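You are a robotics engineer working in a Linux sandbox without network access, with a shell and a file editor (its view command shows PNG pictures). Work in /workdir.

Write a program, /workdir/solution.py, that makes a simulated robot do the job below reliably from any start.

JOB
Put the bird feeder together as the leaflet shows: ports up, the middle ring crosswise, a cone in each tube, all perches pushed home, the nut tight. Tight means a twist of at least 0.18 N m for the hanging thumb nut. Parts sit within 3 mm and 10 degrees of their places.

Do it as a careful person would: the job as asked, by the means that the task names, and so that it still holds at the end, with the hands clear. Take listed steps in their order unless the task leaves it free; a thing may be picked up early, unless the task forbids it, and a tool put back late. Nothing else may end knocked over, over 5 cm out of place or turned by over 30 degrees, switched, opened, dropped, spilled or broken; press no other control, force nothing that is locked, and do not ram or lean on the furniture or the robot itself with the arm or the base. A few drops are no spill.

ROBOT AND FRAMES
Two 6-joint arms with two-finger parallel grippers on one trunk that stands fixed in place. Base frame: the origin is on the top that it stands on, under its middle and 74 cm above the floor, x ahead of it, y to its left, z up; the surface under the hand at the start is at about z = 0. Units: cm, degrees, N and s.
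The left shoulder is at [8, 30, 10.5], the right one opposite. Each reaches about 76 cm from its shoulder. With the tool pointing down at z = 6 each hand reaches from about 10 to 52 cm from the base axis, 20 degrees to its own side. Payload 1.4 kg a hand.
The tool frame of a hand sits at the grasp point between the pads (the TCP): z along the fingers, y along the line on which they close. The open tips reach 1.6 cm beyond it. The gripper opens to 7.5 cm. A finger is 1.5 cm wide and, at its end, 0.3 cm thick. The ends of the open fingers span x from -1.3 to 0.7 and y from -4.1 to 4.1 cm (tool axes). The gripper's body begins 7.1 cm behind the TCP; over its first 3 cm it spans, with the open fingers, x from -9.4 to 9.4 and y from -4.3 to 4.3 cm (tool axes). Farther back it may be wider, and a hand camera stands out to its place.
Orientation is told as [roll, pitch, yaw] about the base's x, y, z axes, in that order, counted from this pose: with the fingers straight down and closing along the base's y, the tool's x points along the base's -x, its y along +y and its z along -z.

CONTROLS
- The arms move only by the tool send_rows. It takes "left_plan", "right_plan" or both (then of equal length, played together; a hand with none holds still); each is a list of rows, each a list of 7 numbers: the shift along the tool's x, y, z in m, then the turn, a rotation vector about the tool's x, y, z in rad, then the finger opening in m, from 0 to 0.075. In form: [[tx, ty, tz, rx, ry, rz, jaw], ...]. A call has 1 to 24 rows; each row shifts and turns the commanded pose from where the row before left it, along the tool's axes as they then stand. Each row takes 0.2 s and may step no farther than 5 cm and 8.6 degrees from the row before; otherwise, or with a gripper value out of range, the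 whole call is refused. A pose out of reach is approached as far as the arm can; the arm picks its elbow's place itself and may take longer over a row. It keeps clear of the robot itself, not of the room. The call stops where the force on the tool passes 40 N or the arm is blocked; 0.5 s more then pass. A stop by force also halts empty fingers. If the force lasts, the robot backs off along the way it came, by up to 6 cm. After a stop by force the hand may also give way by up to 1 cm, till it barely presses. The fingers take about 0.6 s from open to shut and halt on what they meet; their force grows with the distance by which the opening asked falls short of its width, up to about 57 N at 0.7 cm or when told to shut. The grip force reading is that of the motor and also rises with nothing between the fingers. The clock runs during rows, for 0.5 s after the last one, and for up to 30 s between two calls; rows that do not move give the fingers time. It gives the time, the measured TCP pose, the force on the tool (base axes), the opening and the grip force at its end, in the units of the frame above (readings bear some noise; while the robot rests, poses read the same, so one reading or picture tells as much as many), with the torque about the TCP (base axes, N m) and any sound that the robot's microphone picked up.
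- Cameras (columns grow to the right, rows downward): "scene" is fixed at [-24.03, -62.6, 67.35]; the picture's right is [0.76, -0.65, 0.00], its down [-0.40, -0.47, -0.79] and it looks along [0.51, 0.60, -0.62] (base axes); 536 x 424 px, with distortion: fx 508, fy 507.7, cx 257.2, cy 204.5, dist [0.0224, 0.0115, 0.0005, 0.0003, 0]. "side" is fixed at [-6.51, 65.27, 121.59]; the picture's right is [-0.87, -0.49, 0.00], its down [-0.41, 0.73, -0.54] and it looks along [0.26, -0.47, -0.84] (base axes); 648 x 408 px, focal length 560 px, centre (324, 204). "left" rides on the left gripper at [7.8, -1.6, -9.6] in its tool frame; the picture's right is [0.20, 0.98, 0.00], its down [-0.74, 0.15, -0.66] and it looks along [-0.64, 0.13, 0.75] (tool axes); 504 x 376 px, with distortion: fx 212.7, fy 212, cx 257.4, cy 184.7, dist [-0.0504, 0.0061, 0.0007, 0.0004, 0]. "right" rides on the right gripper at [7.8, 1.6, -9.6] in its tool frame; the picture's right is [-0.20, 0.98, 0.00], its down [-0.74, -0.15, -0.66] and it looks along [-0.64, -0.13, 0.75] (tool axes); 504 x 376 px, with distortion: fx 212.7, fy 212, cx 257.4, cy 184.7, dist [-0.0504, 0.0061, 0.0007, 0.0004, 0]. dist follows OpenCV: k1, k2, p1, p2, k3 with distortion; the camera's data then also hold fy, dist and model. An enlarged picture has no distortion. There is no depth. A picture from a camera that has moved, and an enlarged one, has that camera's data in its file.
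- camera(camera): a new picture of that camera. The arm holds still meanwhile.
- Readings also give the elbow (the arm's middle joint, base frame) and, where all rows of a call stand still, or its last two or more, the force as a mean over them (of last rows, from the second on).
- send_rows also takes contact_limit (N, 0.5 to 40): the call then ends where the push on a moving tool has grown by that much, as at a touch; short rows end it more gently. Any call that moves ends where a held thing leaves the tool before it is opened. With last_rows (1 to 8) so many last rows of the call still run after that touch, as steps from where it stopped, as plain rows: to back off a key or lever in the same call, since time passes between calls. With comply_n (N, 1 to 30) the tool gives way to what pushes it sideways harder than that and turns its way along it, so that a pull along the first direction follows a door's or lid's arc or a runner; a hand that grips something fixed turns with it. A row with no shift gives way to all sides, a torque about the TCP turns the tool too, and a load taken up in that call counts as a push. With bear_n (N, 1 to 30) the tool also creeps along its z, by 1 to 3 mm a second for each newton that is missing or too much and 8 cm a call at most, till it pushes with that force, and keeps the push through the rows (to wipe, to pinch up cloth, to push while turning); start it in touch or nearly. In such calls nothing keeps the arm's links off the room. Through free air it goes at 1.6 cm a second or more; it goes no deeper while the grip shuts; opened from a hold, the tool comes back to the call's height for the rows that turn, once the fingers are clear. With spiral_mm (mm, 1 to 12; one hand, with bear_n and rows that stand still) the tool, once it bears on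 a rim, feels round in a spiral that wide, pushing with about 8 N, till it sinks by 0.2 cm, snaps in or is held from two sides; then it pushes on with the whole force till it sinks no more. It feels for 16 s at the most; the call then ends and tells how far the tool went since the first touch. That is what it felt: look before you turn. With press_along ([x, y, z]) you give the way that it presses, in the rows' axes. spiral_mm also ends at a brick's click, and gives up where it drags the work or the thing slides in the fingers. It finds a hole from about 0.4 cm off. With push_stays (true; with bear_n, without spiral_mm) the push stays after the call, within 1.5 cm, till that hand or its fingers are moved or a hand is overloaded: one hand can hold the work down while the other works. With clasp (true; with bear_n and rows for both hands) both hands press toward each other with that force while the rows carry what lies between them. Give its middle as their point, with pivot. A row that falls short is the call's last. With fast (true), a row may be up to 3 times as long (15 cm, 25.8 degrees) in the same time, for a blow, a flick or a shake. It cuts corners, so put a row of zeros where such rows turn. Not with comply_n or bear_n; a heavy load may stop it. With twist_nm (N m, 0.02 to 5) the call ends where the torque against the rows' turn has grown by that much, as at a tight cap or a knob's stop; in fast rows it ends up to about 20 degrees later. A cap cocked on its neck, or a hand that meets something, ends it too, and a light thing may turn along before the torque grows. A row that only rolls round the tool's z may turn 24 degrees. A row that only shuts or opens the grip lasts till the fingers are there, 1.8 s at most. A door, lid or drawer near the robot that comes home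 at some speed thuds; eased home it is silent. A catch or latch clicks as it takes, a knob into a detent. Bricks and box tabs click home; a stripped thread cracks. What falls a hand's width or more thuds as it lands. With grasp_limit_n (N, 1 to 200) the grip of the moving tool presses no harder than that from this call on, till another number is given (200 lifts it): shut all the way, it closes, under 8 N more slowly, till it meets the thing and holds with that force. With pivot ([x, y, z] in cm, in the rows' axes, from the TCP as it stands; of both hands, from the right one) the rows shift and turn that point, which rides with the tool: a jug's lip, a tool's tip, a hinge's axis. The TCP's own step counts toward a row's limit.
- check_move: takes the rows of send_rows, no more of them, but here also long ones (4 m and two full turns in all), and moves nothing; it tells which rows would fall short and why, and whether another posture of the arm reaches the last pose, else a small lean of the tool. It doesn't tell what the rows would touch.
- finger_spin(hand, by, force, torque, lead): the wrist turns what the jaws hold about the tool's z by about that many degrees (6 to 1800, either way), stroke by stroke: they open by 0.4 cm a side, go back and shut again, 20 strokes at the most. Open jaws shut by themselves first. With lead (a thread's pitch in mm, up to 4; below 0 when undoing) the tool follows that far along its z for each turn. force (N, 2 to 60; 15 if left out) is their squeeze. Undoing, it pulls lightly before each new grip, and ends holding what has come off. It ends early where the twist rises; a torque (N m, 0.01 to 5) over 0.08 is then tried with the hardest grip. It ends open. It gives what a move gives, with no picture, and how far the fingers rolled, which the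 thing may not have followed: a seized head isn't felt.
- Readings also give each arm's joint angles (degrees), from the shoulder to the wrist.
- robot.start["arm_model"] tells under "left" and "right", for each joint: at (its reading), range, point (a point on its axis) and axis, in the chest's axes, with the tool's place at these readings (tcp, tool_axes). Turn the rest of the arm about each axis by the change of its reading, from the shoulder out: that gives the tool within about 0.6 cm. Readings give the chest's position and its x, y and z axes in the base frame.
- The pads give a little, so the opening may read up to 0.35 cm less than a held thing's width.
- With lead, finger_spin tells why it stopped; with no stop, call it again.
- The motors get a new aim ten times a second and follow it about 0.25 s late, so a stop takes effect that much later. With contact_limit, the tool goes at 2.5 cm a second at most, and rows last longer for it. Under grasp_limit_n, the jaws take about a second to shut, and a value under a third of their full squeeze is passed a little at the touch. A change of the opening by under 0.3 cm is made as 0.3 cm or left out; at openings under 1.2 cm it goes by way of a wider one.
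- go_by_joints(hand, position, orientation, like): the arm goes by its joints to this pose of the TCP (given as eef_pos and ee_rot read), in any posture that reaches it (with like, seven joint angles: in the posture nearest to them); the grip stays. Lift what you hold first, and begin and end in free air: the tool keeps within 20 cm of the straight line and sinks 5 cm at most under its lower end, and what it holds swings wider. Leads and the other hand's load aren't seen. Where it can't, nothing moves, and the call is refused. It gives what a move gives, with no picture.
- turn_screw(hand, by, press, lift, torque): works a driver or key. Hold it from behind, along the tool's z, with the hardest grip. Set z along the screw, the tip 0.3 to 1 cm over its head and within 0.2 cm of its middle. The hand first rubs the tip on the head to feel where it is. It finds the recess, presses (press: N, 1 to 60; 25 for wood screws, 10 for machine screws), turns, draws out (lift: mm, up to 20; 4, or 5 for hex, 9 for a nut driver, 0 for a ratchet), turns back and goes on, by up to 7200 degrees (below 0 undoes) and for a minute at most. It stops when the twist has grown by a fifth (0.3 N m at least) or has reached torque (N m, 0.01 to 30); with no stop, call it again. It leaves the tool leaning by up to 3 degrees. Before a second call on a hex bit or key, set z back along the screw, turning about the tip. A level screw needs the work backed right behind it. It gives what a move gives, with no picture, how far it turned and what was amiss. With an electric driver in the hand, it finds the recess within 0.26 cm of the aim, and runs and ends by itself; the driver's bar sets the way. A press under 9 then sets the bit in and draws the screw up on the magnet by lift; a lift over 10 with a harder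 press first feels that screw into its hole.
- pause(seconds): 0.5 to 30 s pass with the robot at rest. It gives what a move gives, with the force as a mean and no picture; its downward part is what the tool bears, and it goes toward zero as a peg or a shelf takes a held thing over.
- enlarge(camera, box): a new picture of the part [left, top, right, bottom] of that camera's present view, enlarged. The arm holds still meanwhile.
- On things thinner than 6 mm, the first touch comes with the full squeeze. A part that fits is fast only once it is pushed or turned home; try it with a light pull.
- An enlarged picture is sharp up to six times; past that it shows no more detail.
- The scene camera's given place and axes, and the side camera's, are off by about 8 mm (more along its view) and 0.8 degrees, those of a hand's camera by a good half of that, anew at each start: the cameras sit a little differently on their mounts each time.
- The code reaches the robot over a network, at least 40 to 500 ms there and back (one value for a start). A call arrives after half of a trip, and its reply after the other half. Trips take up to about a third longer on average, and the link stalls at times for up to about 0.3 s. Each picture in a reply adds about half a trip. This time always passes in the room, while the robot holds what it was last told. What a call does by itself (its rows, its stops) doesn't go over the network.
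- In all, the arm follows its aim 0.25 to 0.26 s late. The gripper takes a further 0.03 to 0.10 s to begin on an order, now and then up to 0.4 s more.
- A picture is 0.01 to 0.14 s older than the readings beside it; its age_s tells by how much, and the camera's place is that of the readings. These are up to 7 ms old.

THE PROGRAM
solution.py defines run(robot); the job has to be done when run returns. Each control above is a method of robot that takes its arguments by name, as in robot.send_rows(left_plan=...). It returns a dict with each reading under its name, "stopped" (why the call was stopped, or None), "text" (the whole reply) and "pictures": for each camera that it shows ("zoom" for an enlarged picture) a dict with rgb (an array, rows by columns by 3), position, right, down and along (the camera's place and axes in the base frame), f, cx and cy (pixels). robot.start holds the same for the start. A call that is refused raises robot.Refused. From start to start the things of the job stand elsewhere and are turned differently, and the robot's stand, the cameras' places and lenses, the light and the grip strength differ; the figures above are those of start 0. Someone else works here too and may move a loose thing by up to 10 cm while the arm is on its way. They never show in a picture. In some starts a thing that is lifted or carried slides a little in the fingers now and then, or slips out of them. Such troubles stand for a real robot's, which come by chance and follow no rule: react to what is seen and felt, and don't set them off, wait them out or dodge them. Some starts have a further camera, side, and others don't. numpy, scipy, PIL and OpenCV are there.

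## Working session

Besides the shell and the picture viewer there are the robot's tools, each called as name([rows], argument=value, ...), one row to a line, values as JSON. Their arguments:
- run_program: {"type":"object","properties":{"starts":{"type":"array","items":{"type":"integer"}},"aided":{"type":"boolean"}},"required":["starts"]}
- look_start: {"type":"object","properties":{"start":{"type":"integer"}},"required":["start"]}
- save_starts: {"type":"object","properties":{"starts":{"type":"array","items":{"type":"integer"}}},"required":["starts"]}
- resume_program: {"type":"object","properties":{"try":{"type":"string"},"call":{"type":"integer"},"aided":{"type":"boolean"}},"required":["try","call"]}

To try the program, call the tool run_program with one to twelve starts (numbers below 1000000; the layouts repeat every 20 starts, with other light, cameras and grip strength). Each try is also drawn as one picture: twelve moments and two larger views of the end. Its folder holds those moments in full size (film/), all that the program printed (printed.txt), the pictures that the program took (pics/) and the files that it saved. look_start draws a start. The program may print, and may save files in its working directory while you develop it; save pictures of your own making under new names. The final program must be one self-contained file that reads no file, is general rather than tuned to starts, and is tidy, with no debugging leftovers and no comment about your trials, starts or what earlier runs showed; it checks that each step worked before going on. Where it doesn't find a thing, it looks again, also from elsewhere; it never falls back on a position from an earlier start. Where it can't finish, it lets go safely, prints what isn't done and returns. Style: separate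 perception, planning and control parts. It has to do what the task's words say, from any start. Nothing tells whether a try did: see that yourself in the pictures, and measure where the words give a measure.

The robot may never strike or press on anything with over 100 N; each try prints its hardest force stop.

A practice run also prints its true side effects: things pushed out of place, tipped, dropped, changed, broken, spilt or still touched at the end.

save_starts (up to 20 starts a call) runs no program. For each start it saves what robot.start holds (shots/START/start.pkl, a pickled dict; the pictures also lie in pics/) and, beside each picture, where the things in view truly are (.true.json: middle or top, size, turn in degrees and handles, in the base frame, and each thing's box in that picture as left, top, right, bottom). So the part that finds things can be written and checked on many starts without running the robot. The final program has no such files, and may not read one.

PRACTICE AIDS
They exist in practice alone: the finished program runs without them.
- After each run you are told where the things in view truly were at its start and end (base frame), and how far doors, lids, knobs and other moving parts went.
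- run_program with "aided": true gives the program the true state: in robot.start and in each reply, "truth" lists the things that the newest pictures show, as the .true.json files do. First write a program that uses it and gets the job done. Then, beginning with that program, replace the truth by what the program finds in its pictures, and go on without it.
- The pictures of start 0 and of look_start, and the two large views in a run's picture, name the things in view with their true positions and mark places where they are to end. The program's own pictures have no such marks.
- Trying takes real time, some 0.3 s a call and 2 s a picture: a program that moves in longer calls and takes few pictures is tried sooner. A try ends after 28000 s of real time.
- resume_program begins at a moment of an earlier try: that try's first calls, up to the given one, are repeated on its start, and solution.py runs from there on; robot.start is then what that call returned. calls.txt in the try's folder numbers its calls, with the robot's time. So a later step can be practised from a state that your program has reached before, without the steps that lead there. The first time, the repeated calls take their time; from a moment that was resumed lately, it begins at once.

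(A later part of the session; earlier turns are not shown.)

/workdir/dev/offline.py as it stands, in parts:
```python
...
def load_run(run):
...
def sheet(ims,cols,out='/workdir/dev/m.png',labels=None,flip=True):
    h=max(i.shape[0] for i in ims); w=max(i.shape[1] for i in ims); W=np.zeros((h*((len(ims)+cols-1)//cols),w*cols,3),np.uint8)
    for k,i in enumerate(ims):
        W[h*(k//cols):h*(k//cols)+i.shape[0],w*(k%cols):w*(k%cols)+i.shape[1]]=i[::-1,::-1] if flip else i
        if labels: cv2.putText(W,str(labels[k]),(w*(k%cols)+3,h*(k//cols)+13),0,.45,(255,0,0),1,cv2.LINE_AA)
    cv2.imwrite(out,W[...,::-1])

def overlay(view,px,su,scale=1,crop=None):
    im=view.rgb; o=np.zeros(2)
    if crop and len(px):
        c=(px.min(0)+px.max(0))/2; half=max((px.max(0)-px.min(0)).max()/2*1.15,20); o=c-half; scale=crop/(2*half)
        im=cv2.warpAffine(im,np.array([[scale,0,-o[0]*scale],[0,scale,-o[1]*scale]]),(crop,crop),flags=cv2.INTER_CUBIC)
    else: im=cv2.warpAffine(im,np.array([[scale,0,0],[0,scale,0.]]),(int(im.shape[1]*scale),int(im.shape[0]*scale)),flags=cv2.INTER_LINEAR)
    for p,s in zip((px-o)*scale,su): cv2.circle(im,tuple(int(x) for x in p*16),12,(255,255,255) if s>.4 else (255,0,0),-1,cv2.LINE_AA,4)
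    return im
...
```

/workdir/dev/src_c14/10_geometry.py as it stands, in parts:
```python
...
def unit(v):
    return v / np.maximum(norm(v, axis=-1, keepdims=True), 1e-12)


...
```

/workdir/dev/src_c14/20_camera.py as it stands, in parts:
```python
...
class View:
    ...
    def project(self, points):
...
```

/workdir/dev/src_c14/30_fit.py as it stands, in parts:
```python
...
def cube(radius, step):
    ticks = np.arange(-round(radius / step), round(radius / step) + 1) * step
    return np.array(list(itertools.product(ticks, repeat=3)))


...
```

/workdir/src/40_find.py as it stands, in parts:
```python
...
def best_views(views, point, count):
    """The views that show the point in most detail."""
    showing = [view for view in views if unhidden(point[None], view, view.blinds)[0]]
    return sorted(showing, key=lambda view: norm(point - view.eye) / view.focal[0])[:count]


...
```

run_program(starts=[0,1,2,3,4,6,9,10,12,13,14,19], aided=true)

```text
start 0: the program ran to its end; ended at 706 s after 550 calls; force stops 0; side effects: none; picture: runs/042_start0/film.png
truly, at the start (base frame, cm): bird feeder base middle [31.0, -3.0, 12.4], turned -90.0 degrees; port ring middle [44.1, 35.0, 1.9], turned -90.0 degrees; yellow seed cone middle [44.1, 17.4, 1.7], turned -90.0 degrees; clear seed tube middle [44.1, 24.8, 2.3], turned -90.0 degrees; wooden perch middle [30.4, -27.3, 2.0], turned -90.0 degrees; wooden perch middle [30.4, -39.7, 2.0], turned -90.0 degrees; port ring middle [34.1, 35.0, 1.9], turned -90.0 degrees; yellow seed cone middle [34.1, 17.4, 1.7], turned -90.0 degrees; clear seed tube middle [34.1, 24.8, 2.3], turned -90.0 degrees; wooden perch middle [25.4, -27.3, 2.0], turned -90.0 degrees; wooden perch middle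 [25.4, -39.7, 2.0], turned -90.0 degrees; port ring middle [24.1, 35.0, 1.9], turned -90.0 degrees; yellow seed cone middle [24.1, 17.4, 1.7], turned -90.0 degrees; clear seed tube middle [24.1, 24.8, 2.3], turned -90.0 degrees; wooden perch middle [20.4, -27.3, 2.0], turned -90.0 degrees; wooden perch middle [20.4, -39.7, 2.0], turned -90.0 degrees
truly, at the end (base frame, cm): bird feeder base middle [31.0, -3.0, 12.4], turned -90.0 degrees; port ring middle [44.1, 35.0, 1.9], turned -90.0 degrees; yellow seed cone middle [44.1, 17.4, 1.7], turned -90.0 degrees; clear seed tube middle [44.1, 24.8, 2.3], turned -90.0 degrees; wooden perch middle [30.6, -27.2, 2.0], turned -90.0 degrees; wooden perch middle [30.5, -39.7, 2.0], turned -90.0 degrees; port ring middle [34.1, 35.0, 1.9], turned -90.0 degrees; yellow seed cone middle [34.1, 17.4, 1.7], turned -90.0 degrees; clear seed tube middle [34.1, 24.8, 2.3], turned -90.0 degrees; wooden perch middle [25.6, -27.2, 2.0], turned -90.0 degrees; wooden perch middle [25.5, -39.6, 2.0], turned -90.0 degrees; port ring middle [24.1, 35.0, 1.9], turned -90.0 degrees; yellow seed cone middle [24.1, 17.4, 1.7], turned -90.0 degrees; clear seed tube middle [24.1, 24.8, 2.3], turned -90.0 degrees; wooden perch middle [20.6, -27.2, 2.0], turned -90.0 degrees; wooden perch middle [20.6, -39.6, 2.0], turned -90.0 degrees
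== call 408 dropped washer t=543 real 1124
!! 550 the washer isn't where it was
 ).decode()); s.tag=label
                     ~~~~~~~~~^^^^^
AttributeError: Can't get local object 'main.<locals>.loose'

real 1361 cpu 184 calls 550 pics 206

start 1: the program ran to its end; ended at 1298 s after 825 calls; force stops 0; side effects: bf tube2 on the floor; picture: runs/042_start1/film.png
truly, at the start (base frame, cm): bird feeder base middle [31.0, -8.0, 12.4], turned -90.0 degrees; port ring middle [43.2, 30.2, 1.9], turned -92.0 degrees; yellow seed cone middle [42.7, 12.6, 1.7], turned -92.0 degrees; clear seed tube middle [42.9, 20.0, 2.3], turned -92.0 degrees; wooden perch middle [32.8, -36.6, 2.0], turned -96.0 degrees; wooden perch middle [31.5, -48.9, 2.0], turned -96.0 degrees; port ring middle [33.2, 30.5, 1.9], turned -92.0 degrees; yellow seed cone middle [32.7, 12.9, 1.7], turned -92.0 degrees; clear seed tube middle [32.9, 20.3, 2.3], turned -92.0 degrees; wooden perch middle [27.8, -36.1, 2.0], turned -96.0 degrees; wooden perch middle [26.5, -48.4, 2.0], turned -96.0 degrees; port ring middle [23.2, 30.8, 1.9], turned -92.0 degrees; yellow seed cone middle [22.7, 13.2, 1.7], turned -92.0 degrees; clear seed tube middle [22.9, 20.6, 2.3], turned -92.0 degrees; wooden perch middle [22.8, -35.6, 2.0], turned -96.0 degrees; wooden perch middle [21.6, -47.9, 2.0], turned -96.0 degrees
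truly, at the end (base frame, cm): bird feeder base middle [31.0, -8.0, 12.4], turned -90.0 degrees; port ring middle [43.2, 30.2, 1.9], turned -92.0 degrees; yellow seed cone middle [42.7, 12.6, 1.7], turned -92.0 degrees; clear seed tube middle [42.9, 20.0, 2.3], turned -92.0 degrees; wooden perch middle [32.8, -36.6, 2.0], turned -96.0 degrees; wooden perch middle [31.5, -48.9, 2.0], turned -96.0 degrees; port ring middle [33.2, 30.5, 1.9], turned -92.0 degrees; yellow seed cone middle [32.7, 12.9, 1.7], turned -92.0 degrees; clear seed tube middle [32.9, 20.3, 2.3], turned -92.0 degrees; wooden perch middle [27.8, -36.1, 2.0], turned -96.0 degrees; wooden perch middle [26.5, -48.4, 2.0], turned -96.0 degrees; port ring middle [23.2, 30.8, 1.9], turned -92.0 degrees; yellow seed cone middle [22.7, 13.2, 1.7], turned -92.0 degrees; clear seed tube middle [-126.0, 14.9, -71.5], turned -2.0 degrees; wooden perch middle [22.8, -35.6, 2.0], turned -96.0 degrees; wooden perch middle [21.6, -47.9, 2.0], turned -96.0 degrees
== call 683 dropped tube t=1076 real 1766
!! 825 the fingers missed the tube
 ).decode()); s.tag=label
                     ~~~~~~~~~^^^^^
AttributeError: Can't get local object 'main.<locals>.loose'

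real 2072 cpu 393 calls 825 pics 299

start 2: the program ran to its end; ended at 1277 s after 943 calls; force stops 0; side effects: none; picture: runs/042_start2/film.png
truly, at the start (base frame, cm): bird feeder base middle [26.0, -8.0, 12.4], turned -90.0 degrees; port ring middle [38.4, 31.2, 1.9], turned -88.0 degrees; yellow seed cone middle [38.9, 13.6, 1.7], turned -88.0 degrees; clear seed tube middle [38.7, 21.0, 2.3], turned -88.0 degrees; wooden perch middle [26.6, -32.3, 2.0], turned -90.0 degrees; wooden perch middle [26.6, -44.7, 2.0], turned -90.0 degrees; port ring middle [28.4, 31.0, 1.9], turned -88.0 degrees; yellow seed cone middle [28.9, 13.4, 1.7], turned -88.0 degrees; clear seed tube middle [28.7, 20.8, 2.3], turned -88.0 degrees; wooden perch middle [21.6, -32.3, 2.0], turned -90.0 degrees; wooden perch middle [21.6, -44.7, 2.0], turned -90.0 degrees; port ring middle [18.4, 30.7, 1.9], turned -88.0 degrees; yellow seed cone middle [18.9, 13.1, 1.7], turned -88.0 degrees; clear seed tube middle [18.7, 20.5, 2.3], turned -88.0 degrees; wooden perch middle [16.6, -32.3, 2.0], turned -90.0 degrees; wooden perch middle [16.6, -44.7, 2.0], turned -90.0 degrees
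truly, at the end (base frame, cm): bird feeder base middle [26.0, -8.0, 12.4], turned -90.0 degrees; port ring middle [38.4, 31.2, 1.9], turned -88.0 degrees; yellow seed cone middle [38.9, 13.6, 1.7], turned -88.0 degrees; clear seed tube middle [38.7, 21.0, 2.3], turned -88.0 degrees; wooden perch middle [26.6, -32.3, 2.0], turned -90.0 degrees; wooden perch middle [26.6, -44.7, 2.0], turned -90.0 degrees; port ring middle [28.4, 31.0, 1.9], turned -88.0 degrees; yellow seed cone middle [28.9, 13.4, 1.7], turned -88.0 degrees; clear seed tube middle [35.9, 2.9, 1.9], turned 39.0 degrees; wooden perch middle [22.8, 4.6, 0.4], turned 13.0 degrees; wooden perch middle [21.6, -44.7, 2.0], turned -90.0 degrees; port ring middle [18.4, 30.7, 1.9], turned -88.0 degrees; yellow seed cone middle [18.9, 13.1, 1.7], turned -88.0 degrees; clear seed tube middle [18.7, 20.5, 2.3], turned -88.0 degrees; wooden perch middle [16.6, -32.3, 2.0], turned -90.0 degrees; wooden perch middle [16.6, -44.7, 2.0], turned -90.0 degrees
== call 603 dropped washer t=831 real 1520
!! 943 the washer isn't where it was
 ).decode()); s.tag=label
                     ~~~~~~~~~^^^^^
AttributeError: Can't get local object 'main.<locals>.loose'

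real 2023 cpu 309 calls 943 pics 351

start 3: the program ran to its end; ended at 552 s after 405 calls; force stops 0; side effects: none; picture: runs/042_start3/film.png
truly, at the start (base frame, cm): bird feeder base middle [26.0, -3.0, 12.4], turned -90.0 degrees; port ring middle [38.4, 35.8, 1.9], turned -88.0 degrees; yellow seed cone middle [38.9, 18.2, 1.7], turned -88.0 degrees; clear seed tube middle [38.7, 25.6, 2.3], turned -88.0 degrees; wooden perch middle [26.6, -27.3, 2.0], turned -90.0 degrees; wooden perch middle [26.6, -39.7, 2.0], turned -90.0 degrees; port ring middle [28.5, 35.5, 1.9], turned -88.0 degrees; yellow seed cone middle [28.9, 17.9, 1.7], turned -88.0 degrees; clear seed tube middle [28.7, 25.3, 2.3], turned -88.0 degrees; wooden perch middle [21.6, -27.3, 2.0], turned -90.0 degrees; wooden perch middle [21.6, -39.7, 2.0], turned -90.0 degrees; port ring middle [18.5, 35.2, 1.9], turned -88.0 degrees; yellow seed cone middle [18.9, 17.6, 1.7], turned -88.0 degrees; clear seed tube middle [18.7, 25.0, 2.3], turned -88.0 degrees; wooden perch middle [16.6, -27.3, 2.0], turned -90.0 degrees; wooden perch middle [16.6, -39.7, 2.0], turned -90.0 degrees
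truly, at the end (base frame, cm): bird feeder base middle [26.0, -3.0, 12.4], turned -90.0 degrees; port ring middle [38.4, 35.8, 1.9], turned -88.0 degrees; yellow seed cone middle [38.9, 18.2, 1.7], turned -88.0 degrees; clear seed tube middle [27.3, 5.1, 2.9], turned 53.0 degrees; wooden perch middle [26.6, -27.3, 2.0], turned -90.0 degrees; wooden perch middle [26.6, -39.7, 2.0], turned -90.0 degrees; port ring middle [28.5, 35.5, 1.9], turned -88.0 degrees; yellow seed cone middle [28.9, 17.9, 1.7], turned -88.0 degrees; clear seed tube middle [28.7, 25.3, 2.3], turned -88.0 degrees; wooden perch middle [21.6, -27.3, 2.0], turned -90.0 degrees; wooden perch middle [21.6, -39.7, 2.0], turned -90.0 degrees; port ring middle [18.5, 35.2, 1.9], turned -88.0 degrees; yellow seed cone middle [18.9, 17.6, 1.7], turned -88.0 degrees; clear seed tube middle [18.7, 25.0, 2.3], turned -88.0 degrees; wooden perch middle [16.6, -27.3, 2.0], turned -90.0 degrees; wooden perch middle [16.6, -39.7, 2.0], turned -90.0 degrees
== call 202 dropped tube t=248 real 603
!! 405 the tube isn't where it was
 ).decode()); s.tag=label
                     ~~~~~~~~~^^^^^
AttributeError: Can't get local object 'main.<locals>.loose'

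real 1446 cpu 273 calls 405 pics 156

start 4: the program ran to its end; ended at 1678 s after 1185 calls; force stops 0; side effects: none; picture: runs/042_start4/film.png
truly, at the start (base frame, cm): bird feeder base middle [26.0, -3.0, 12.4], turned -90.0 degrees; port ring middle [38.5, 36.2, 1.9], turned -91.0 degrees; yellow seed cone middle [38.3, 18.6, 1.7], turned -91.0 degrees; clear seed tube middle [38.4, 26.0, 2.3], turned -91.0 degrees; wooden perch middle [26.6, -27.3, 2.0], turned -90.0 degrees; wooden perch middle [26.6, -39.7, 2.0], turned -90.0 degrees; port ring middle [28.5, 36.4, 1.9], turned -91.0 degrees; yellow seed cone middle [28.3, 18.8, 1.7], turned -91.0 degrees; clear seed tube middle [28.4, 26.2, 2.3], turned -91.0 degrees; wooden perch middle [21.6, -27.3, 2.0], turned -90.0 degrees; wooden perch middle [21.6, -39.7, 2.0], turned -90.0 degrees; port ring middle [18.5, 36.5, 1.9], turned -91.0 degrees; yellow seed cone middle [18.3, 18.9, 1.7], turned -91.0 degrees; clear seed tube middle [18.4, 26.3, 2.3], turned -91.0 degrees; wooden perch middle [16.6, -27.3, 2.0], turned -90.0 degrees; wooden perch middle [16.6, -39.7, 2.0], turned -90.0 degrees
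truly, at the end (base frame, cm): bird feeder base middle [26.0, -3.0, 12.4], turned -90.0 degrees; port ring middle [38.5, 36.2, 1.9], turned -91.0 degrees; yellow seed cone middle [38.3, 18.6, 1.7], turned -91.0 degrees; clear seed tube middle [36.3, -3.8, 2.5], turned -1.0 degrees; wooden perch middle [28.7, -30.2, 0.8], turned 118.0 degrees; wooden perch middle [41.1, 4.9, 1.0], turned -84.0 degrees; port ring middle [41.8, -1.2, 1.5], turned 98.0 degrees; yellow seed cone middle [28.3, 18.8, 1.7], turned -91.0 degrees; clear seed tube middle [28.4, 26.2, 2.3], turned -91.0 degrees; wooden perch middle [42.6, -7.2, 1.0], turned -82.0 degrees; wooden perch middle [21.6, -39.7, 2.0], turned -90.0 degrees; port ring middle [18.5, 36.5, 1.9], turned -91.0 degrees; yellow seed cone middle [18.3, 18.9, 1.7], turned -91.0 degrees; clear seed tube middle [18.4, 26.3, 2.3], turned -91.0 degrees; wooden perch middle [16.6, -27.3, 2.0], turned -90.0 degrees; wooden perch middle [16.6, -39.7, 2.0], turned -90.0 degrees
== call 1053 dropped tube t=1493 real 2620
!! 376 no free way for the right arm
!! 470 no free way for the right arm
!! 1185 the tube isn't where it was
 .decode()); s.tag=label
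                     ~~~~~~~~~^^^^^
AttributeError: Can't get local object 'main.<locals>.loose'

real 2888 cpu 595 calls 1185 pics 427

start 6: the program ran to its end; ended at 810 s after 503 calls; force stops 0; side effects: none; picture: runs/042_start6/film.png
truly, at the start (base frame, cm): bird feeder base middle [26.0, -3.0, 12.4], turned -90.0 degrees; port ring middle [39.1, 34.7, 1.9], turned -90.0 degrees; yellow seed cone middle [39.0, 17.1, 1.7], turned -90.0 degrees; clear seed tube middle [39.1, 24.5, 2.3], turned -90.0 degrees; wooden perch middle [26.6, -27.3, 2.0], turned -90.0 degrees; wooden perch middle [26.6, -39.7, 2.0], turned -90.0 degrees; port ring middle [29.1, 34.7, 1.9], turned -90.0 degrees; yellow seed cone middle [29.0, 17.1, 1.7], turned -90.0 degrees; clear seed tube middle [29.1, 24.5, 2.3], turned -90.0 degrees; wooden perch middle [21.6, -27.3, 2.0], turned -90.0 degrees; wooden perch middle [21.6, -39.7, 2.0], turned -90.0 degrees; port ring middle [19.1, 34.7, 1.9], turned -90.0 degrees; yellow seed cone middle [19.0, 17.1, 1.7], turned -90.0 degrees; clear seed tube middle [19.1, 24.5, 2.3], turned -90.0 degrees; wooden perch middle [16.6, -27.3, 2.0], turned -90.0 degrees; wooden perch middle [16.6, -39.7, 2.0], turned -90.0 degrees
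truly, at the end (base frame, cm): bird feeder base middle [26.0, -3.0, 12.4], turned -90.0 degrees; port ring middle [39.1, 34.7, 1.9], turned -90.0 degrees; yellow seed cone middle [39.0, 17.1, 1.7], turned -90.0 degrees; clear seed tube middle [39.1, 24.5, 2.3], turned -90.0 degrees; wooden perch middle [26.6, -27.3, 2.0], turned -90.0 degrees; wooden perch middle [26.5, -39.7, 2.0], turned -90.0 degrees; port ring middle [29.1, 34.7, 1.9], turned -90.0 degrees; yellow seed cone middle [29.0, 17.1, 1.7], turned -90.0 degrees; clear seed tube middle [29.1, 24.5, 2.3], turned -90.0 degrees; wooden perch middle [21.6, -27.3, 2.0], turned -90.0 degrees; wooden perch middle [21.5, -39.7, 2.0], turned -90.0 degrees; port ring middle [19.1, 34.7, 1.9], turned -90.0 degrees; yellow seed cone middle [19.0, 17.1, 1.7], turned -90.0 degrees; clear seed tube middle [19.1, 24.5, 2.3], turned -90.0 degrees; wooden perch middle [16.6, -27.3, 2.0], turned -90.0 degrees; wooden perch middle [29.9, -15.0, 0.4], turned 2.0 degrees
== call 379 dropped washer t=618 real 1095
!! 503 the washer isn't where it was
 ).decode()); s.tag=label
                     ~~~~~~~~~^^^^^
AttributeError: Can't get local object 'main.<locals>.loose'

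real 1309 cpu 164 calls 503 pics 188

start 9: the program ran to its end; ended at 1336 s after 1027 calls; force stops 0; side effects: none; picture: runs/042_start9/film.png
truly, at the start (base frame, cm): bird feeder base middle [31.0, -8.0, 12.4], turned -90.0 degrees; port ring middle [42.0, 31.2, 1.9], turned -90.0 degrees; yellow seed cone middle [42.2, 13.6, 1.7], turned -90.0 degrees; clear seed tube middle [42.1, 21.0, 2.3], turned -90.0 degrees; wooden perch middle [31.0, -34.6, 2.0], turned -95.0 degrees; wooden perch middle [30.0, -47.0, 2.0], turned -95.0 degrees; port ring middle [32.0, 31.1, 1.9], turned -90.0 degrees; yellow seed cone middle [32.2, 13.5, 1.7], turned -90.0 degrees; clear seed tube middle [32.1, 20.9, 2.3], turned -90.0 degrees; wooden perch middle [26.1, -34.2, 2.0], turned -95.0 degrees; wooden perch middle [25.0, -46.6, 2.0], turned -95.0 degrees; port ring middle [22.0, 31.0, 1.9], turned -90.0 degrees; yellow seed cone middle [22.2, 13.4, 1.7], turned -90.0 degrees; clear seed tube middle [22.1, 20.8, 2.3], turned -90.0 degrees; wooden perch middle [21.1, -33.8, 2.0], turned -95.0 degrees; wooden perch middle [20.1, -46.2, 2.0], turned -95.0 degrees
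truly, at the end (base frame, cm): bird feeder base middle [31.0, -8.0, 12.4], turned -90.0 degrees; port ring middle [42.0, 31.2, 1.9], turned -90.0 degrees; yellow seed cone middle [46.1, -3.5, 1.3], turned 80.0 degrees; clear seed tube middle [38.9, 19.3, 2.3], turned -66.0 degrees; wooden perch middle [31.0, -34.6, 2.0], turned -95.0 degrees; wooden perch middle [30.0, -47.0, 2.0], turned -95.0 degrees; port ring middle [32.6, 34.2, 2.2], turned -73.0 degrees; yellow seed cone middle [32.2, 13.5, 1.7], turned -90.0 degrees; clear seed tube middle [32.1, 20.9, 2.3], turned -90.0 degrees; wooden perch middle [26.0, -34.2, 2.0], turned -95.0 degrees; wooden perch middle [25.0, -46.6, 2.0], turned -95.0 degrees; port ring middle [22.0, 31.0, 1.9], turned -90.0 degrees; yellow seed cone middle [22.2, 13.4, 1.7], turned -90.0 degrees; clear seed tube middle [22.1, 20.8, 2.3], turned -90.0 degrees; wooden perch middle [26.3, 5.0, 0.4], turned -180.0 degrees; wooden perch middle [20.0, -46.2, 2.0], turned -95.0 degrees
== call 583 dropped ring t=720 real 1372
!! 1027 the ring isn't where it was
 .decode()); s.tag=label
                     ~~~~~~~~~^^^^^
AttributeError: Can't get local object 'main.<locals>.loose'

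real 2164 cpu 370 calls 1027 pics 379

start 10: the program ran to its end; ended at 432 s after 352 calls; force stops 0; side effects: none; picture: runs/042_start10/film.png
truly, at the start (base frame, cm): bird feeder base middle [26.0, -3.0, 12.4], turned -90.0 degrees; port ring middle [39.5, 34.7, 1.9], turned -90.0 degrees; yellow seed cone middle [39.5, 17.1, 1.7], turned -90.0 degrees; clear seed tube middle [39.5, 24.5, 2.3], turned -90.0 degrees; wooden perch middle [26.6, -27.3, 2.0], turned -90.0 degrees; wooden perch middle [26.6, -39.7, 2.0], turned -90.0 degrees; port ring middle [29.5, 34.7, 1.9], turned -90.0 degrees; yellow seed cone middle [29.5, 17.1, 1.7], turned -90.0 degrees; clear seed tube middle [29.5, 24.5, 2.3], turned -90.0 degrees; wooden perch middle [21.6, -27.3, 2.0], turned -90.0 degrees; wooden perch middle [21.6, -39.7, 2.0], turned -90.0 degrees; port ring middle [19.5, 34.7, 1.9], turned -90.0 degrees; yellow seed cone middle [19.5, 17.1, 1.7], turned -90.0 degrees; clear seed tube middle [19.5, 24.5, 2.3], turned -90.0 degrees; wooden perch middle [16.6, -27.3, 2.0], turned -90.0 degrees; wooden perch middle [16.6, -39.7, 2.0], turned -90.0 degrees
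truly, at the end (base frame, cm): bird feeder base middle [26.0, -3.0, 12.4], turned -90.0 degrees; port ring middle [39.5, 34.7, 1.9], turned -90.0 degrees; yellow seed cone middle [39.5, 17.1, 1.7], turned -90.0 degrees; clear seed tube middle [25.8, -1.5, 4.4], turned 139.0 degrees; wooden perch middle [26.6, -27.3, 2.0], turned -90.0 degrees; wooden perch middle [26.6, -39.7, 2.0], turned -90.0 degrees; port ring middle [29.5, 34.7, 1.9], turned -90.0 degrees; yellow seed cone middle [29.5, 17.1, 1.7], turned -90.0 degrees; clear seed tube middle [29.5, 24.5, 2.3], turned -90.0 degrees; wooden perch middle [21.6, -27.3, 2.0], turned -90.0 degrees; wooden perch middle [21.6, -39.7, 2.0], turned -90.0 degrees; port ring middle [19.5, 34.7, 1.9], turned -90.0 degrees; yellow seed cone middle [19.5, 17.1, 1.7], turned -90.0 degrees; clear seed tube middle [19.5, 24.5, 2.3], turned -90.0 degrees; wooden perch middle [16.6, -27.3, 2.0], turned -90.0 degrees; wooden perch middle [16.6, -39.7, 2.0], turned -90.0 degrees
== call 210 dropped tube t=256 real 628
!! 352 the tube isn't where it was
 ).decode()); s.tag=label
                     ~~~~~~~~~^^^^^
AttributeError: Can't get local object 'main.<locals>.loose'

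real 1205 cpu 217 calls 352 pics 148

start 12: the program ran to its end; ended at 979 s after 691 calls; force stops 0; side effects: none; picture: runs/042_start12/film.png
truly, at the start (base frame, cm): bird feeder base middle [31.0, -8.0, 12.4], turned -90.0 degrees; port ring middle [42.7, 30.7, 1.9], turned -91.0 degrees; yellow seed cone middle [42.5, 13.1, 1.7], turned -91.0 degrees; clear seed tube middle [42.6, 20.5, 2.3], turned -91.0 degrees; wooden perch middle [31.6, -32.3, 2.0], turned -90.0 degrees; wooden perch middle [31.6, -44.7, 2.0], turned -90.0 degrees; port ring middle [32.7, 30.8, 1.9], turned -91.0 degrees; yellow seed cone middle [32.5, 13.2, 1.7], turned -91.0 degrees; clear seed tube middle [32.6, 20.6, 2.3], turned -91.0 degrees; wooden perch middle [26.6, -32.3, 2.0], turned -90.0 degrees; wooden perch middle [26.6, -44.7, 2.0], turned -90.0 degrees; port ring middle [22.7, 31.0, 1.9], turned -91.0 degrees; yellow seed cone middle [22.5, 13.4, 1.7], turned -91.0 degrees; clear seed tube middle [22.6, 20.8, 2.3], turned -91.0 degrees; wooden perch middle [21.6, -32.3, 2.0], turned -90.0 degrees; wooden perch middle [21.6, -44.7, 2.0], turned -90.0 degrees
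truly, at the end (base frame, cm): bird feeder base middle [31.0, -8.0, 12.4], turned -90.0 degrees; port ring middle [42.7, 30.7, 1.9], turned -91.0 degrees; yellow seed cone middle [42.5, 13.1, 1.7], turned -91.0 degrees; clear seed tube middle [42.6, 20.5, 2.3], turned -91.0 degrees; wooden perch middle [31.5, -32.3, 2.0], turned -90.0 degrees; wooden perch middle [31.4, -44.7, 2.0], turned -90.0 degrees; port ring middle [24.1, 3.8, 1.5], turned -178.0 degrees; yellow seed cone middle [32.5, 13.3, 1.7], turned -91.0 degrees; clear seed tube middle [32.6, 20.7, 2.3], turned -91.0 degrees; wooden perch middle [18.1, 3.6, 1.0], turned -179.0 degrees; wooden perch middle [30.2, 3.9, 1.1], turned 1.0 degrees; port ring middle [22.7, 31.0, 1.9], turned -91.0 degrees; yellow seed cone middle [22.5, 13.4, 1.7], turned -91.0 degrees; clear seed tube middle [22.6, 20.8, 2.3], turned -91.0 degrees; wooden perch middle [21.5, -32.3, 2.0], turned -90.0 degrees; wooden perch middle [31.4, -29.1, 0.8], turned 1.0 degrees
== call 552 dropped perch t=834 real 1753
!! 691 no part that is needed next can be grasped
 ).decode()); s.tag=label
                     ~~~~~~~~~^^^^^
AttributeError: Can't get local object 'main.<locals>.loose'

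real 1909 cpu 322 calls 691 pics 255

start 13: the program ran to its end; ended at 2397 s after 1381 calls; force stops 0; side effects: none; picture: runs/042_start13/film.png
truly, at the start (base frame, cm): bird feeder base middle [31.0, 22.0, 12.4], turned -90.0 degrees; port ring middle [42.7, 59.7, 1.9], turned -91.0 degrees; yellow seed cone middle [42.6, 42.1, 1.7], turned -91.0 degrees; clear seed tube middle [42.6, 49.5, 2.3], turned -91.0 degrees; wooden perch middle [31.0, -4.8, 2.0], turned -93.0 degrees; wooden perch middle [30.4, -17.2, 2.0], turned -93.0 degrees; port ring middle [32.7, 59.8, 1.9], turned -91.0 degrees; yellow seed cone middle [32.6, 42.2, 1.7], turned -91.0 degrees; clear seed tube middle [32.6, 49.6, 2.3], turned -91.0 degrees; wooden perch middle [26.0, -4.6, 2.0], turned -93.0 degrees; wooden perch middle [25.4, -16.9, 2.0], turned -93.0 degrees; port ring middle [22.7, 59.9, 1.9], turned -91.0 degrees; yellow seed cone middle [22.6, 42.3, 1.7], turned -91.0 degrees; clear seed tube middle [22.6, 49.7, 2.3], turned -91.0 degrees; wooden perch middle [21.0, -4.3, 2.0], turned -93.0 degrees; wooden perch middle [20.4, -16.7, 2.0], turned -93.0 degrees
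truly, at the end (base frame, cm): bird feeder base middle [31.0, 22.0, 12.4], turned -90.0 degrees; port ring middle [42.7, 59.7, 1.9], turned -91.0 degrees; yellow seed cone middle [42.6, 42.1, 1.7], turned -91.0 degrees; clear seed tube middle [42.6, 49.5, 2.3], turned -91.0 degrees; wooden perch middle [30.6, -5.7, 2.0], turned -92.0 degrees; wooden perch middle [39.4, 32.4, 1.0], turned 138.0 degrees; port ring middle [32.7, 59.8, 1.9], turned -91.0 degrees; yellow seed cone middle [32.6, 42.2, 1.7], turned -91.0 degrees; clear seed tube middle [32.6, 49.6, 2.3], turned -91.0 degrees; wooden perch middle [48.6, 24.4, 0.9], turned 138.0 degrees; wooden perch middle [31.0, 6.4, 0.4], turned -112.0 degrees; port ring middle [44.0, 28.4, 1.5], turned 139.0 degrees; yellow seed cone middle [47.1, 17.6, 1.3], turned -30.0 degrees; clear seed tube middle [23.7, 47.0, 2.3], turned 4.0 degrees; wooden perch middle [20.6, -5.4, 2.0], turned -91.0 degrees; wooden perch middle [24.6, -12.7, 0.8], turned -5.0 degrees
== call 1261 dropped perch t=2215 real 2975
!! 1381 the perch isn't where it was
 .decode()); s.tag=label
                     ~~~~~~~~~^^^^^
AttributeError: Can't get local object 'main.<locals>.loose'

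real 3140 cpu 478 calls 1381 pics 456

start 14: the program ran to its end; ended at 833 s after 574 calls; force stops 0; side effects: none; picture: runs/042_start14/film.png
truly, at the start (base frame, cm): bird feeder base middle [26.0, -3.0, 12.4], turned -90.0 degrees; port ring middle [39.5, 34.7, 1.9], turned -90.0 degrees; yellow seed cone middle [39.5, 17.1, 1.7], turned -90.0 degrees; clear seed tube middle [39.5, 24.5, 2.3], turned -90.0 degrees; wooden perch middle [26.9, -30.6, 2.0], turned -90.0 degrees; wooden perch middle [26.9, -43.0, 2.0], turned -90.0 degrees; port ring middle [29.5, 34.7, 1.9], turned -90.0 degrees; yellow seed cone middle [29.5, 17.1, 1.7], turned -90.0 degrees; clear seed tube middle [29.5, 24.5, 2.3], turned -90.0 degrees; wooden perch middle [21.9, -30.6, 2.0], turned -90.0 degrees; wooden perch middle [21.9, -43.0, 2.0], turned -90.0 degrees; port ring middle [19.5, 34.7, 1.9], turned -90.0 degrees; yellow seed cone middle [19.5, 17.1, 1.7], turned -90.0 degrees; clear seed tube middle [19.5, 24.5, 2.3], turned -90.0 degrees; wooden perch middle [16.9, -30.6, 2.0], turned -90.0 degrees; wooden perch middle [16.9, -43.0, 2.0], turned -90.0 degrees
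truly, at the end (base frame, cm): bird feeder base middle [26.0, -3.0, 12.4], turned -90.0 degrees; port ring middle [39.5, 34.7, 1.9], turned -90.0 degrees; yellow seed cone middle [39.5, 17.1, 1.7], turned -90.0 degrees; clear seed tube middle [39.5, 24.5, 2.3], turned -90.0 degrees; wooden perch middle [26.7, -30.6, 2.0], turned -90.0 degrees; wooden perch middle [26.6, -43.0, 2.0], turned -90.0 degrees; port ring middle [29.5, 34.7, 1.9], turned -90.0 degrees; yellow seed cone middle [29.5, 17.1, 1.7], turned -90.0 degrees; clear seed tube middle [29.5, 24.5, 2.3], turned -90.0 degrees; wooden perch middle [21.7, -30.5, 2.0], turned -90.0 degrees; wooden perch middle [21.7, -43.0, 2.0], turned -91.0 degrees; port ring middle [19.5, 34.7, 1.9], turned -90.0 degrees; yellow seed cone middle [19.5, 17.1, 1.7], turned -90.0 degrees; clear seed tube middle [19.5, 24.5, 2.3], turned -90.0 degrees; wooden perch middle [16.7, -30.5, 2.0], turned -90.0 degrees; wooden perch middle [19.4, -42.3, 0.8], turned -79.0 degrees
== call 397 dropped perch t=581 real 1116
!! 574 no part that is needed next can be grasped
 ).decode()); s.tag=label
                     ~~~~~~~~~^^^^^
AttributeError: Can't get local object 'main.<locals>.loose'

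real 1465 cpu 195 calls 574 pics 219

start 19: the program ran to its end; ended at 1083 s after 720 calls; force stops 0; side effects: none; picture: runs/042_start19/film.png
truly, at the start (base frame, cm): bird feeder base middle [26.0, -3.0, 12.4], turned -90.0 degrees; port ring middle [39.1, 35.5, 1.9], turned -91.0 degrees; yellow seed cone middle [39.0, 17.9, 1.7], turned -91.0 degrees; clear seed tube middle [39.0, 25.3, 2.3], turned -91.0 degrees; wooden perch middle [26.6, -27.3, 2.0], turned -90.0 degrees; wooden perch middle [26.6, -39.7, 2.0], turned -90.0 degrees; port ring middle [29.1, 35.6, 1.9], turned -91.0 degrees; yellow seed cone middle [29.0, 18.0, 1.7], turned -91.0 degrees; clear seed tube middle [29.0, 25.4, 2.3], turned -91.0 degrees; wooden perch middle [21.6, -27.3, 2.0], turned -90.0 degrees; wooden perch middle [21.6, -39.7, 2.0], turned -90.0 degrees; port ring middle [19.1, 35.7, 1.9], turned -91.0 degrees; yellow seed cone middle [19.0, 18.1, 1.7], turned -91.0 degrees; clear seed tube middle [19.0, 25.5, 2.3], turned -91.0 degrees; wooden perch middle [16.6, -27.3, 2.0], turned -90.0 degrees; wooden perch middle [16.6, -39.7, 2.0], turned -90.0 degrees
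truly, at the end (base frame, cm): bird feeder base middle [26.0, -3.0, 12.4], turned -90.0 degrees; port ring middle [39.2, 35.4, 1.9], turned -91.0 degrees; yellow seed cone middle [39.7, 9.3, 1.3], turned -151.0 degrees; clear seed tube middle [39.0, 25.2, 2.3], turned -91.0 degrees; wooden perch middle [26.7, -27.3, 2.0], turned -90.0 degrees; port ring middle [41.3, 0.7, 1.5], turned -131.0 degrees; yellow seed cone middle [24.6, 19.2, 1.7], turned -87.0 degrees; clear seed tube middle [29.0, 25.4, 2.3], turned -91.0 degrees; wooden perch middle [21.8, -26.3, 1.7], turned -86.0 degrees; wooden perch middle [21.6, -39.7, 2.0], turned -90.0 degrees; port ring middle [19.2, 35.7, 1.9], turned -91.0 degrees; yellow seed cone middle [19.0, 18.1, 1.7], turned -91.0 degrees; clear seed tube middle [19.0, 25.5, 2.3], turned -91.0 degrees; wooden perch middle [16.7, -27.3, 2.0], turned -90.0 degrees; wooden perch middle [16.6, -39.7, 2.0], turned -90.0 degrees; copper hood middle [38.0, -28.0, 2.2], turned -90.0 degrees
== call 560 dropped perch t=865 real 1488
!! 720 the fingers missed the perch
 ).decode()); s.tag=label
                     ~~~~~~~~~^^^^^
AttributeError: Can't get local object 'main.<locals>.loose'

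real 1728 cpu 236 calls 720 pics 272
```

```bash
cd /workdir; for s in 0 1 2 3 4 6 9 10 12 13 14 19; do echo "--- $s"; awk '/^DROP|^RESULT|   NOW|^!!|dropped|clearing/ || (/  seek/ && d) {print} /dropped/{d=1}' runs/042_start$s/dev.txt | cut -c1-170 | grep -v "^== call" ; done
```

```text
--- 0
DROP at [ 43.31 -29.63  14.12]
  seek nut 0.58/0.61(46.3 -38.1 1.78; 0.00) 0.51/0.71(33.1 70.9 1.32; -0.01) 0.45/0.39(32.9 65.3 1.31; -0.01)
RESULT nut:199:0 150
DROP at end [30.41 -2.   28.68]
  seek washer 0.44/0.85(20.8 -64.1 0.57; 1.00) 0.37/0.00(23.5 -59.6 0.43; 1.00) 0.31/0.00(26.9 -60.2 0.34; 1.00)
  seek washer 0.47/0.84(20.9 -62.8 1.01; 0.99) 0.42/0.00(25.2 -62.5 0.98; 1.00) 0.38/0.00(23.4 -59.5 0.43; 1.00)
!! 550 the washer isn't where it was
--- 1
DROP at end [30.95 -9.49 28.11]
  seek nut 0.67/0.73(32.6 4.0 0.68; 1.00) 0.16/0.27(38.3 51.0 1.31; -0.00) 0.13/0.26(36.5 55.5 0.80; 1.00)
RESULT nut:265:0 152
DROP at end [30.86 -9.16 28.84]
  seek washer 0.71/0.68(37.5 17.0 0.71; 1.00) 0.23/0.56(15.3 60.4 0.42; 1.00) 0.35/0.24(44.4 67.1 0.36; 1.00)
RESULT washer:477:0 169
DROP at [27.62 -2.52 26.98]
   NOW clear seed tube [-126.0, 14.9, -71.5] -2.0 90
  seek tube 0.25/1.00(50.6 -33.1 2.29; 1.00) 0.15/1.00(25.0 -48.8 2.25; 1.00) 0.15/1.00(25.8 -35.8 2.40; 1.00)
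  seek tube 0.43/0.99(15.3 -72.7 2.50; -0.00) 0.38/0.99(11.4 -70.5 2.08; -0.06) -0.10/0.00(9.4 35.6 3.10; 0.00)
!! 825 the fingers missed the tube
--- 2
DROP at [27.99 20.06 13.7 ]
   NOW wooden perch [33.1, 20.1, 0.8] 46.0 114
  seek perch 0.76/0.61(34.7 19.3 1.31; -0.03)
   clearing tube [30.46 19.82  2.3 ]
RESULT perch:219:0 173
DROP at [35.58 14.93 11.06]
   NOW wooden perch [30.5, 19.0, 0.8] 146.0 114
  seek perch 0.55/0.50(31.8 17.8 1.88; -0.00)
RESULT perch:420:0 147
DROP at end [27.09 -9.33 28.91]
  seek washer 0.37/0.61(19.3 -9.9 0.65; 1.00) 0.27/0.75(12.1 66.2 0.40; 1.00) 0.29/0.15(48.6 52.1 0.49; 1.00)
  seek washer 0.36/0.68(19.4 -10.2 1.12; 0.95) 0.52/0.13(47.5 51.5 0.84; 0.97) 0.37/0.38(11.9 66.7 1.13; 0.99)
  seek washer 0.36/0.69(19.1 -9.4 0.60; 1.00) 0.24/0.19(39.7 -69.3 0.39; 1.00) 0.26/0.10(38.7 58.1 0.22; 1.00)
  seek washer 0.50/0.78(19.2 -9.8 1.03; 0.98) 0.27/0.11(38.8 58.3 -0.02; 1.00) 0.20/0.00(12.2 69.0 0.84; 1.00)
!! 943 the washer isn't where it was
--- 3
DROP at [32.38  9.33 19.23]
   NOW clear seed tube [27.3, 5.1, 2.9] 53.0 147
  seek ring 0.61/0.96(37.3 36.3 1.86; 1.00) 0.58/0.94(17.3 35.7 1.91; 1.00)
  seek tube 0.17/1.00(15.4 -21.3 2.29; 1.00) 0.15/1.00(23.8 -26.8 2.29; 1.00) 0.14/1.00(16.7 -44.5 2.27; 1.00)
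  seek tube 0.38/0.99(16.1 -63.2 1.90; -0.03) 0.31/0.99(21.0 -61.1 3.09; 0.03) -0.02/0.98(20.0 -67.1 2.31; 0.05)
!! 405 the tube isn't where it was
--- 4
DROP at [ 27.34 -25.27  13.31]
   NOW wooden perch [29.0, -30.0, 0.8] 118.0 81
  seek perch 
  seek perch 0.83/0.73(28.6 -29.8 0.99; 0.01) 0.52/0.15(11.0 24.0 0.22; 0.00) 0.00/0.00(28.8 -71.2 0.40; 0.00)
RESULT perch:189:0 143
!! 376 no free way for the right arm
!! 470 no free way for the right arm
DROP at [27.13  4.06 27.86]
   NOW wooden perch [41.5, 4.5, 1.9] -138.0 33
   NOW port ring [37.0, 0.4, 1.5] 42.0 180
   NOW wooden perch [32.5, -3.6, 2.0] -137.0 73
  seek ring 0.43/0.58(36.2 1.0 1.45; 1.00)
  seek ring 0.53/0.64(41.4 -0.4 1.55; 1.00)
RESULT ring:690:0 329
DROP at [36.25 11.48 20.39]
   NOW clear seed tube [36.3, -3.8, 2.5] -1.0 90
  seek tube 0.24/1.00(15.7 -44.7 2.13; 1.00) 0.18/1.00(19.0 -39.2 2.27; 1.00) 0.17/1.00(19.0 -22.3 2.25; 1.00)
  seek tube 0.41/0.99(42.3 60.4 2.85; 0.00) 0.30/0.99(25.1 -62.9 2.85; 0.02) -0.10/0.00(28.6 -73.6 3.10; 0.00)
!! 1185 the tube isn't where it was
--- 6
DROP at [ 24.3  -30.99  15.4 ]
   NOW wooden perch [24.8, -33.2, 0.8] -41.0 31
  seek perch 0.45/0.36(24.5 -32.1 1.79; 0.02)
  seek perch 0.82/0.68(24.8 -33.0 0.85; -0.01) 0.58/0.83(28.6 55.8 0.05; -0.01) 0.46/0.85(24.9 60.8 0.40; -0.02)
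RESULT perch:192:0 154
DROP at [ 28.46 -43.12  11.11]
   NOW copper hood [37.9, -28.0, 2.2] -90.0 0
  seek washer 0.75/0.84(30.2 -45.7 1.02; 1.00) 0.48/0.15(11.9 -76.9 0.39; 1.00) 0.26/0.00(12.7 -63.8 0.41; 1.00)
!! 503 the washer isn't where it was
--- 9
DROP at [34.54 -2.7  30.12]
   NOW yellow seed cone [45.8, -3.6, 1.3] 83.0 0
  seek cone 0.76/0.88(44.9 -2.8 1.29; 1.00) 0.25/0.60(35.8 65.1 1.28; 1.00) 0.25/0.47(34.9 54.1 1.37; 1.00)
RESULT cone:213:0 142
DROP at end [17.08  1.94 21.19]
   NOW wooden perch [26.7, 17.2, 0.8] 61.0 169
  seek perch 0.68/0.70(25.8 17.8 1.77; -0.01)
RESULT perch:395:0 152
DROP at end [41.5  19.9  18.06]
   NOW clear seed tube [38.9, 19.3, 2.3] -66.0 0
   NOW port ring [50.4, 17.3, 2.1] -98.0 167
  seek ring 0.28/0.83(49.5 18.3 1.62; 1.00)
  seek tube 0.50/1.00(37.7 20.1 2.26; 1.00) 0.44/1.00(49.0 18.2 2.21; 1.00) 0.16/1.00(20.4 -27.9 2.27; 1.00)
  seek ring 0.61/0.86(49.3 18.2 2.10; -0.96) 0.24/0.72(30.1 -1.6 2.80; -0.00)
!! 1027 the ring isn't where it was
--- 10
DROP at end [25.06 -2.22 30.83]
   NOW clear seed tube [25.8, -1.5, 4.4] 139.0 8
  seek tube 0.15/1.00(27.7 -19.2 2.32; 1.00) 0.15/1.00(28.6 -27.3 2.29; 1.00) 0.15/1.00(31.9 -49.1 2.35; 1.00)
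  seek tube 0.35/0.99(19.0 65.9 2.29; -0.05) 0.33/0.99(18.3 -63.3 2.37; 0.02) -0.10/0.00(15.1 65.6 2.50; 0.00)
!! 352 the tube isn't where it was
--- 12
DROP at [24.74  6.36 13.4 ]
   NOW port ring [27.7, 7.3, 1.6] -155.0 2
   NOW wooden perch [22.2, 4.8, 0.9] -156.0 62
   NOW wooden perch [33.3, 9.8, 1.4] 24.0 107
   NOW copper hood [42.9, -33.0, 2.2] -90.0 0
  seek ring 0.51/0.76(26.7 7.9 1.63; 1.00)
RESULT ring:347:0 174
DROP at end [ 27.06 -24.63  13.85]
   NOW wooden perch [31.4, -29.1, 0.8] 1.0 9
  seek perch 
  seek perch 0.73/0.76(29.6 -28.8 1.02; 0.00) 0.40/0.96(55.5 -68.2 0.26; 0.02) 0.43/0.30(36.1 55.7 0.90; 0.00)
!! 691 no part that is needed next can be grasped
--- 13
DROP at [28.93 22.44 30.44]
   NOW yellow seed cone [57.8, 49.2, 1.3] 91.0 0
  seek cone 0.75/0.82(56.9 48.9 1.36; 1.00)
RESULT cone:218:0 159
DROP at [23.81 -5.66 11.38]
   NOW wooden perch [24.9, -11.9, 0.8] -5.0 47
  seek perch 0.68/0.72(23.3 -11.5 1.68; -0.02)
RESULT perch:406:0 125
DROP at [26.44 47.2  14.08]
   NOW clear seed tube [23.9, 49.7, 2.3] -93.0 0
  seek tube 0.51/1.00(22.9 49.6 2.12; 1.00) 0.17/1.00(26.2 -6.1 2.24; 1.00) 0.17/1.00(21.0 -22.7 2.49; 1.00)
RESULT tube:560:0 131
DROP at [46.77 26.6  12.35]
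   NOW wooden perch [40.7, 33.2, 1.0] 133.0 73
   NOW wooden perch [48.9, 24.3, 0.9] 132.0 68
   NOW port ring [44.8, 28.8, 1.5] 133.0 0
  seek ring 0.56/0.55(43.7 28.5 1.47; 1.00)
RESULT ring:863:0 149
DROP at [ 39.49 -10.64   8.73]
  seek nut 0.56/0.58(44.3 -13.8 1.89; -0.02)
RESULT nut:1045:0 187
DROP at end [27.31  0.98 13.5 ]
   NOW wooden perch [31.0, 6.4, 0.4] -112.0 42
  seek perch 
  seek perch 0.75/0.99(33.3 -37.1 2.46; 0.16) 0.71/0.96(29.4 6.5 0.23; -0.00) 0.68/0.64(28.9 -5.4 1.23; 0.03)
!! 1381 the perch isn't where it was
--- 14
DROP at [28.23 -5.19 27.89]
  seek nut 0.70/0.86(34.4 -12.5 0.83; 1.00) 0.24/0.36(36.5 57.3 1.30; 0.00)
RESULT nut:209:0 157
DROP at [ 20.68 -41.67   8.13]
   NOW wooden perch [19.5, -42.3, 0.8] -79.0 74
  seek perch 
  seek perch 0.77/0.69(18.6 -42.3 1.05; 0.03) 0.69/0.53(26.2 -30.2 0.95; 0.02) 0.44/0.45(20.5 -62.6 1.12; 0.02)
   clearing perch [ 20.87 -42.99   2.  ]
   clearing perch [ 20.74 -43.04   1.96]
!! 574 no part that is needed next can be grasped
--- 19
DROP at [36.43 13.31 10.32]
   NOW yellow seed cone [38.7, 17.4, 1.7] -93.0 0
  seek cone 0.75/0.61(38.0 17.7 1.61; 1.00)
RESULT cone:198:0 145
DROP at end [31.05 18.44 12.64]
   NOW port ring [32.0, 19.5, 1.9] 68.0 0
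   NOW yellow seed cone [24.6, 19.2, 1.7] -87.0 0
  seek ring 0.49/0.88(31.4 19.8 1.93; 1.00)
  seek cone 0.75/0.55(23.9 19.6 1.52; 1.00) 0.24/0.61(27.7 62.2 1.30; 1.00)
RESULT ring:375:0 152
DROP at [ 21.42 -19.83   7.53]
   NOW wooden perch [21.8, -26.2, 1.7] -87.0 38
  seek perch 0.71/0.78(20.6 -25.8 2.09; 0.06)
!! 720 the fingers missed the perch
```

```bash
cd /workdir/dev; cat > t149.py <<'E'
"t149.py RUN:first-last:x,y,z ...: the three best views of each place"
from offline import *
ims=[];lab=[]
for spec in sys.argv[1:]:
    run,c,p=spec.split(':'); L=load_run('042_start'+run+'/'[:0] if '_' not in run else run.replace('_','_start')) if '_' in run else load_run('/workdir/runs/042_start'+run)
    a,b=map(int,c.split('-')); P=np.array(p.split(','),float)
    V=[v for v in L['views'] if a<=v.call<=b and v.h!='fixed']
    vs=best_views(V,P,3); vs+=vs[-1:]*(3-len(vs))
    for v in vs:
        px=v.project(P+5*unit(cube(1,1)[[4,10,12,14,16,22]])); ims.append(overlay(v,px,np.ones(len(px)),crop=210)); lab.append('%s %d'%(run,v.call))
sheet(ims,9,labels=lab,flip=False)
E
PYTHONPATH=.:$PYTHONPATH python3 t149.py 3:202-405:26.5,5.5,2.9 4:1053-1185:36,-3.5,2.5 10:210-352:25.8,-1.5,4.4 2:603-943:19.3,-9.9,0.7 6:379-503:30.2,-45.7,1 0:408-550:31,-3,3 9:583-1027:32,34,2 12:552-691:29.6,-28.8,1 14:397-520:18.6,-42.3,1 19:560-720:20.6,-25.8,2 13:1261-1381:33.3,-37.1,2.4 1:683-825:15.3,-72.7,2.5
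```

```text
(no output)
```

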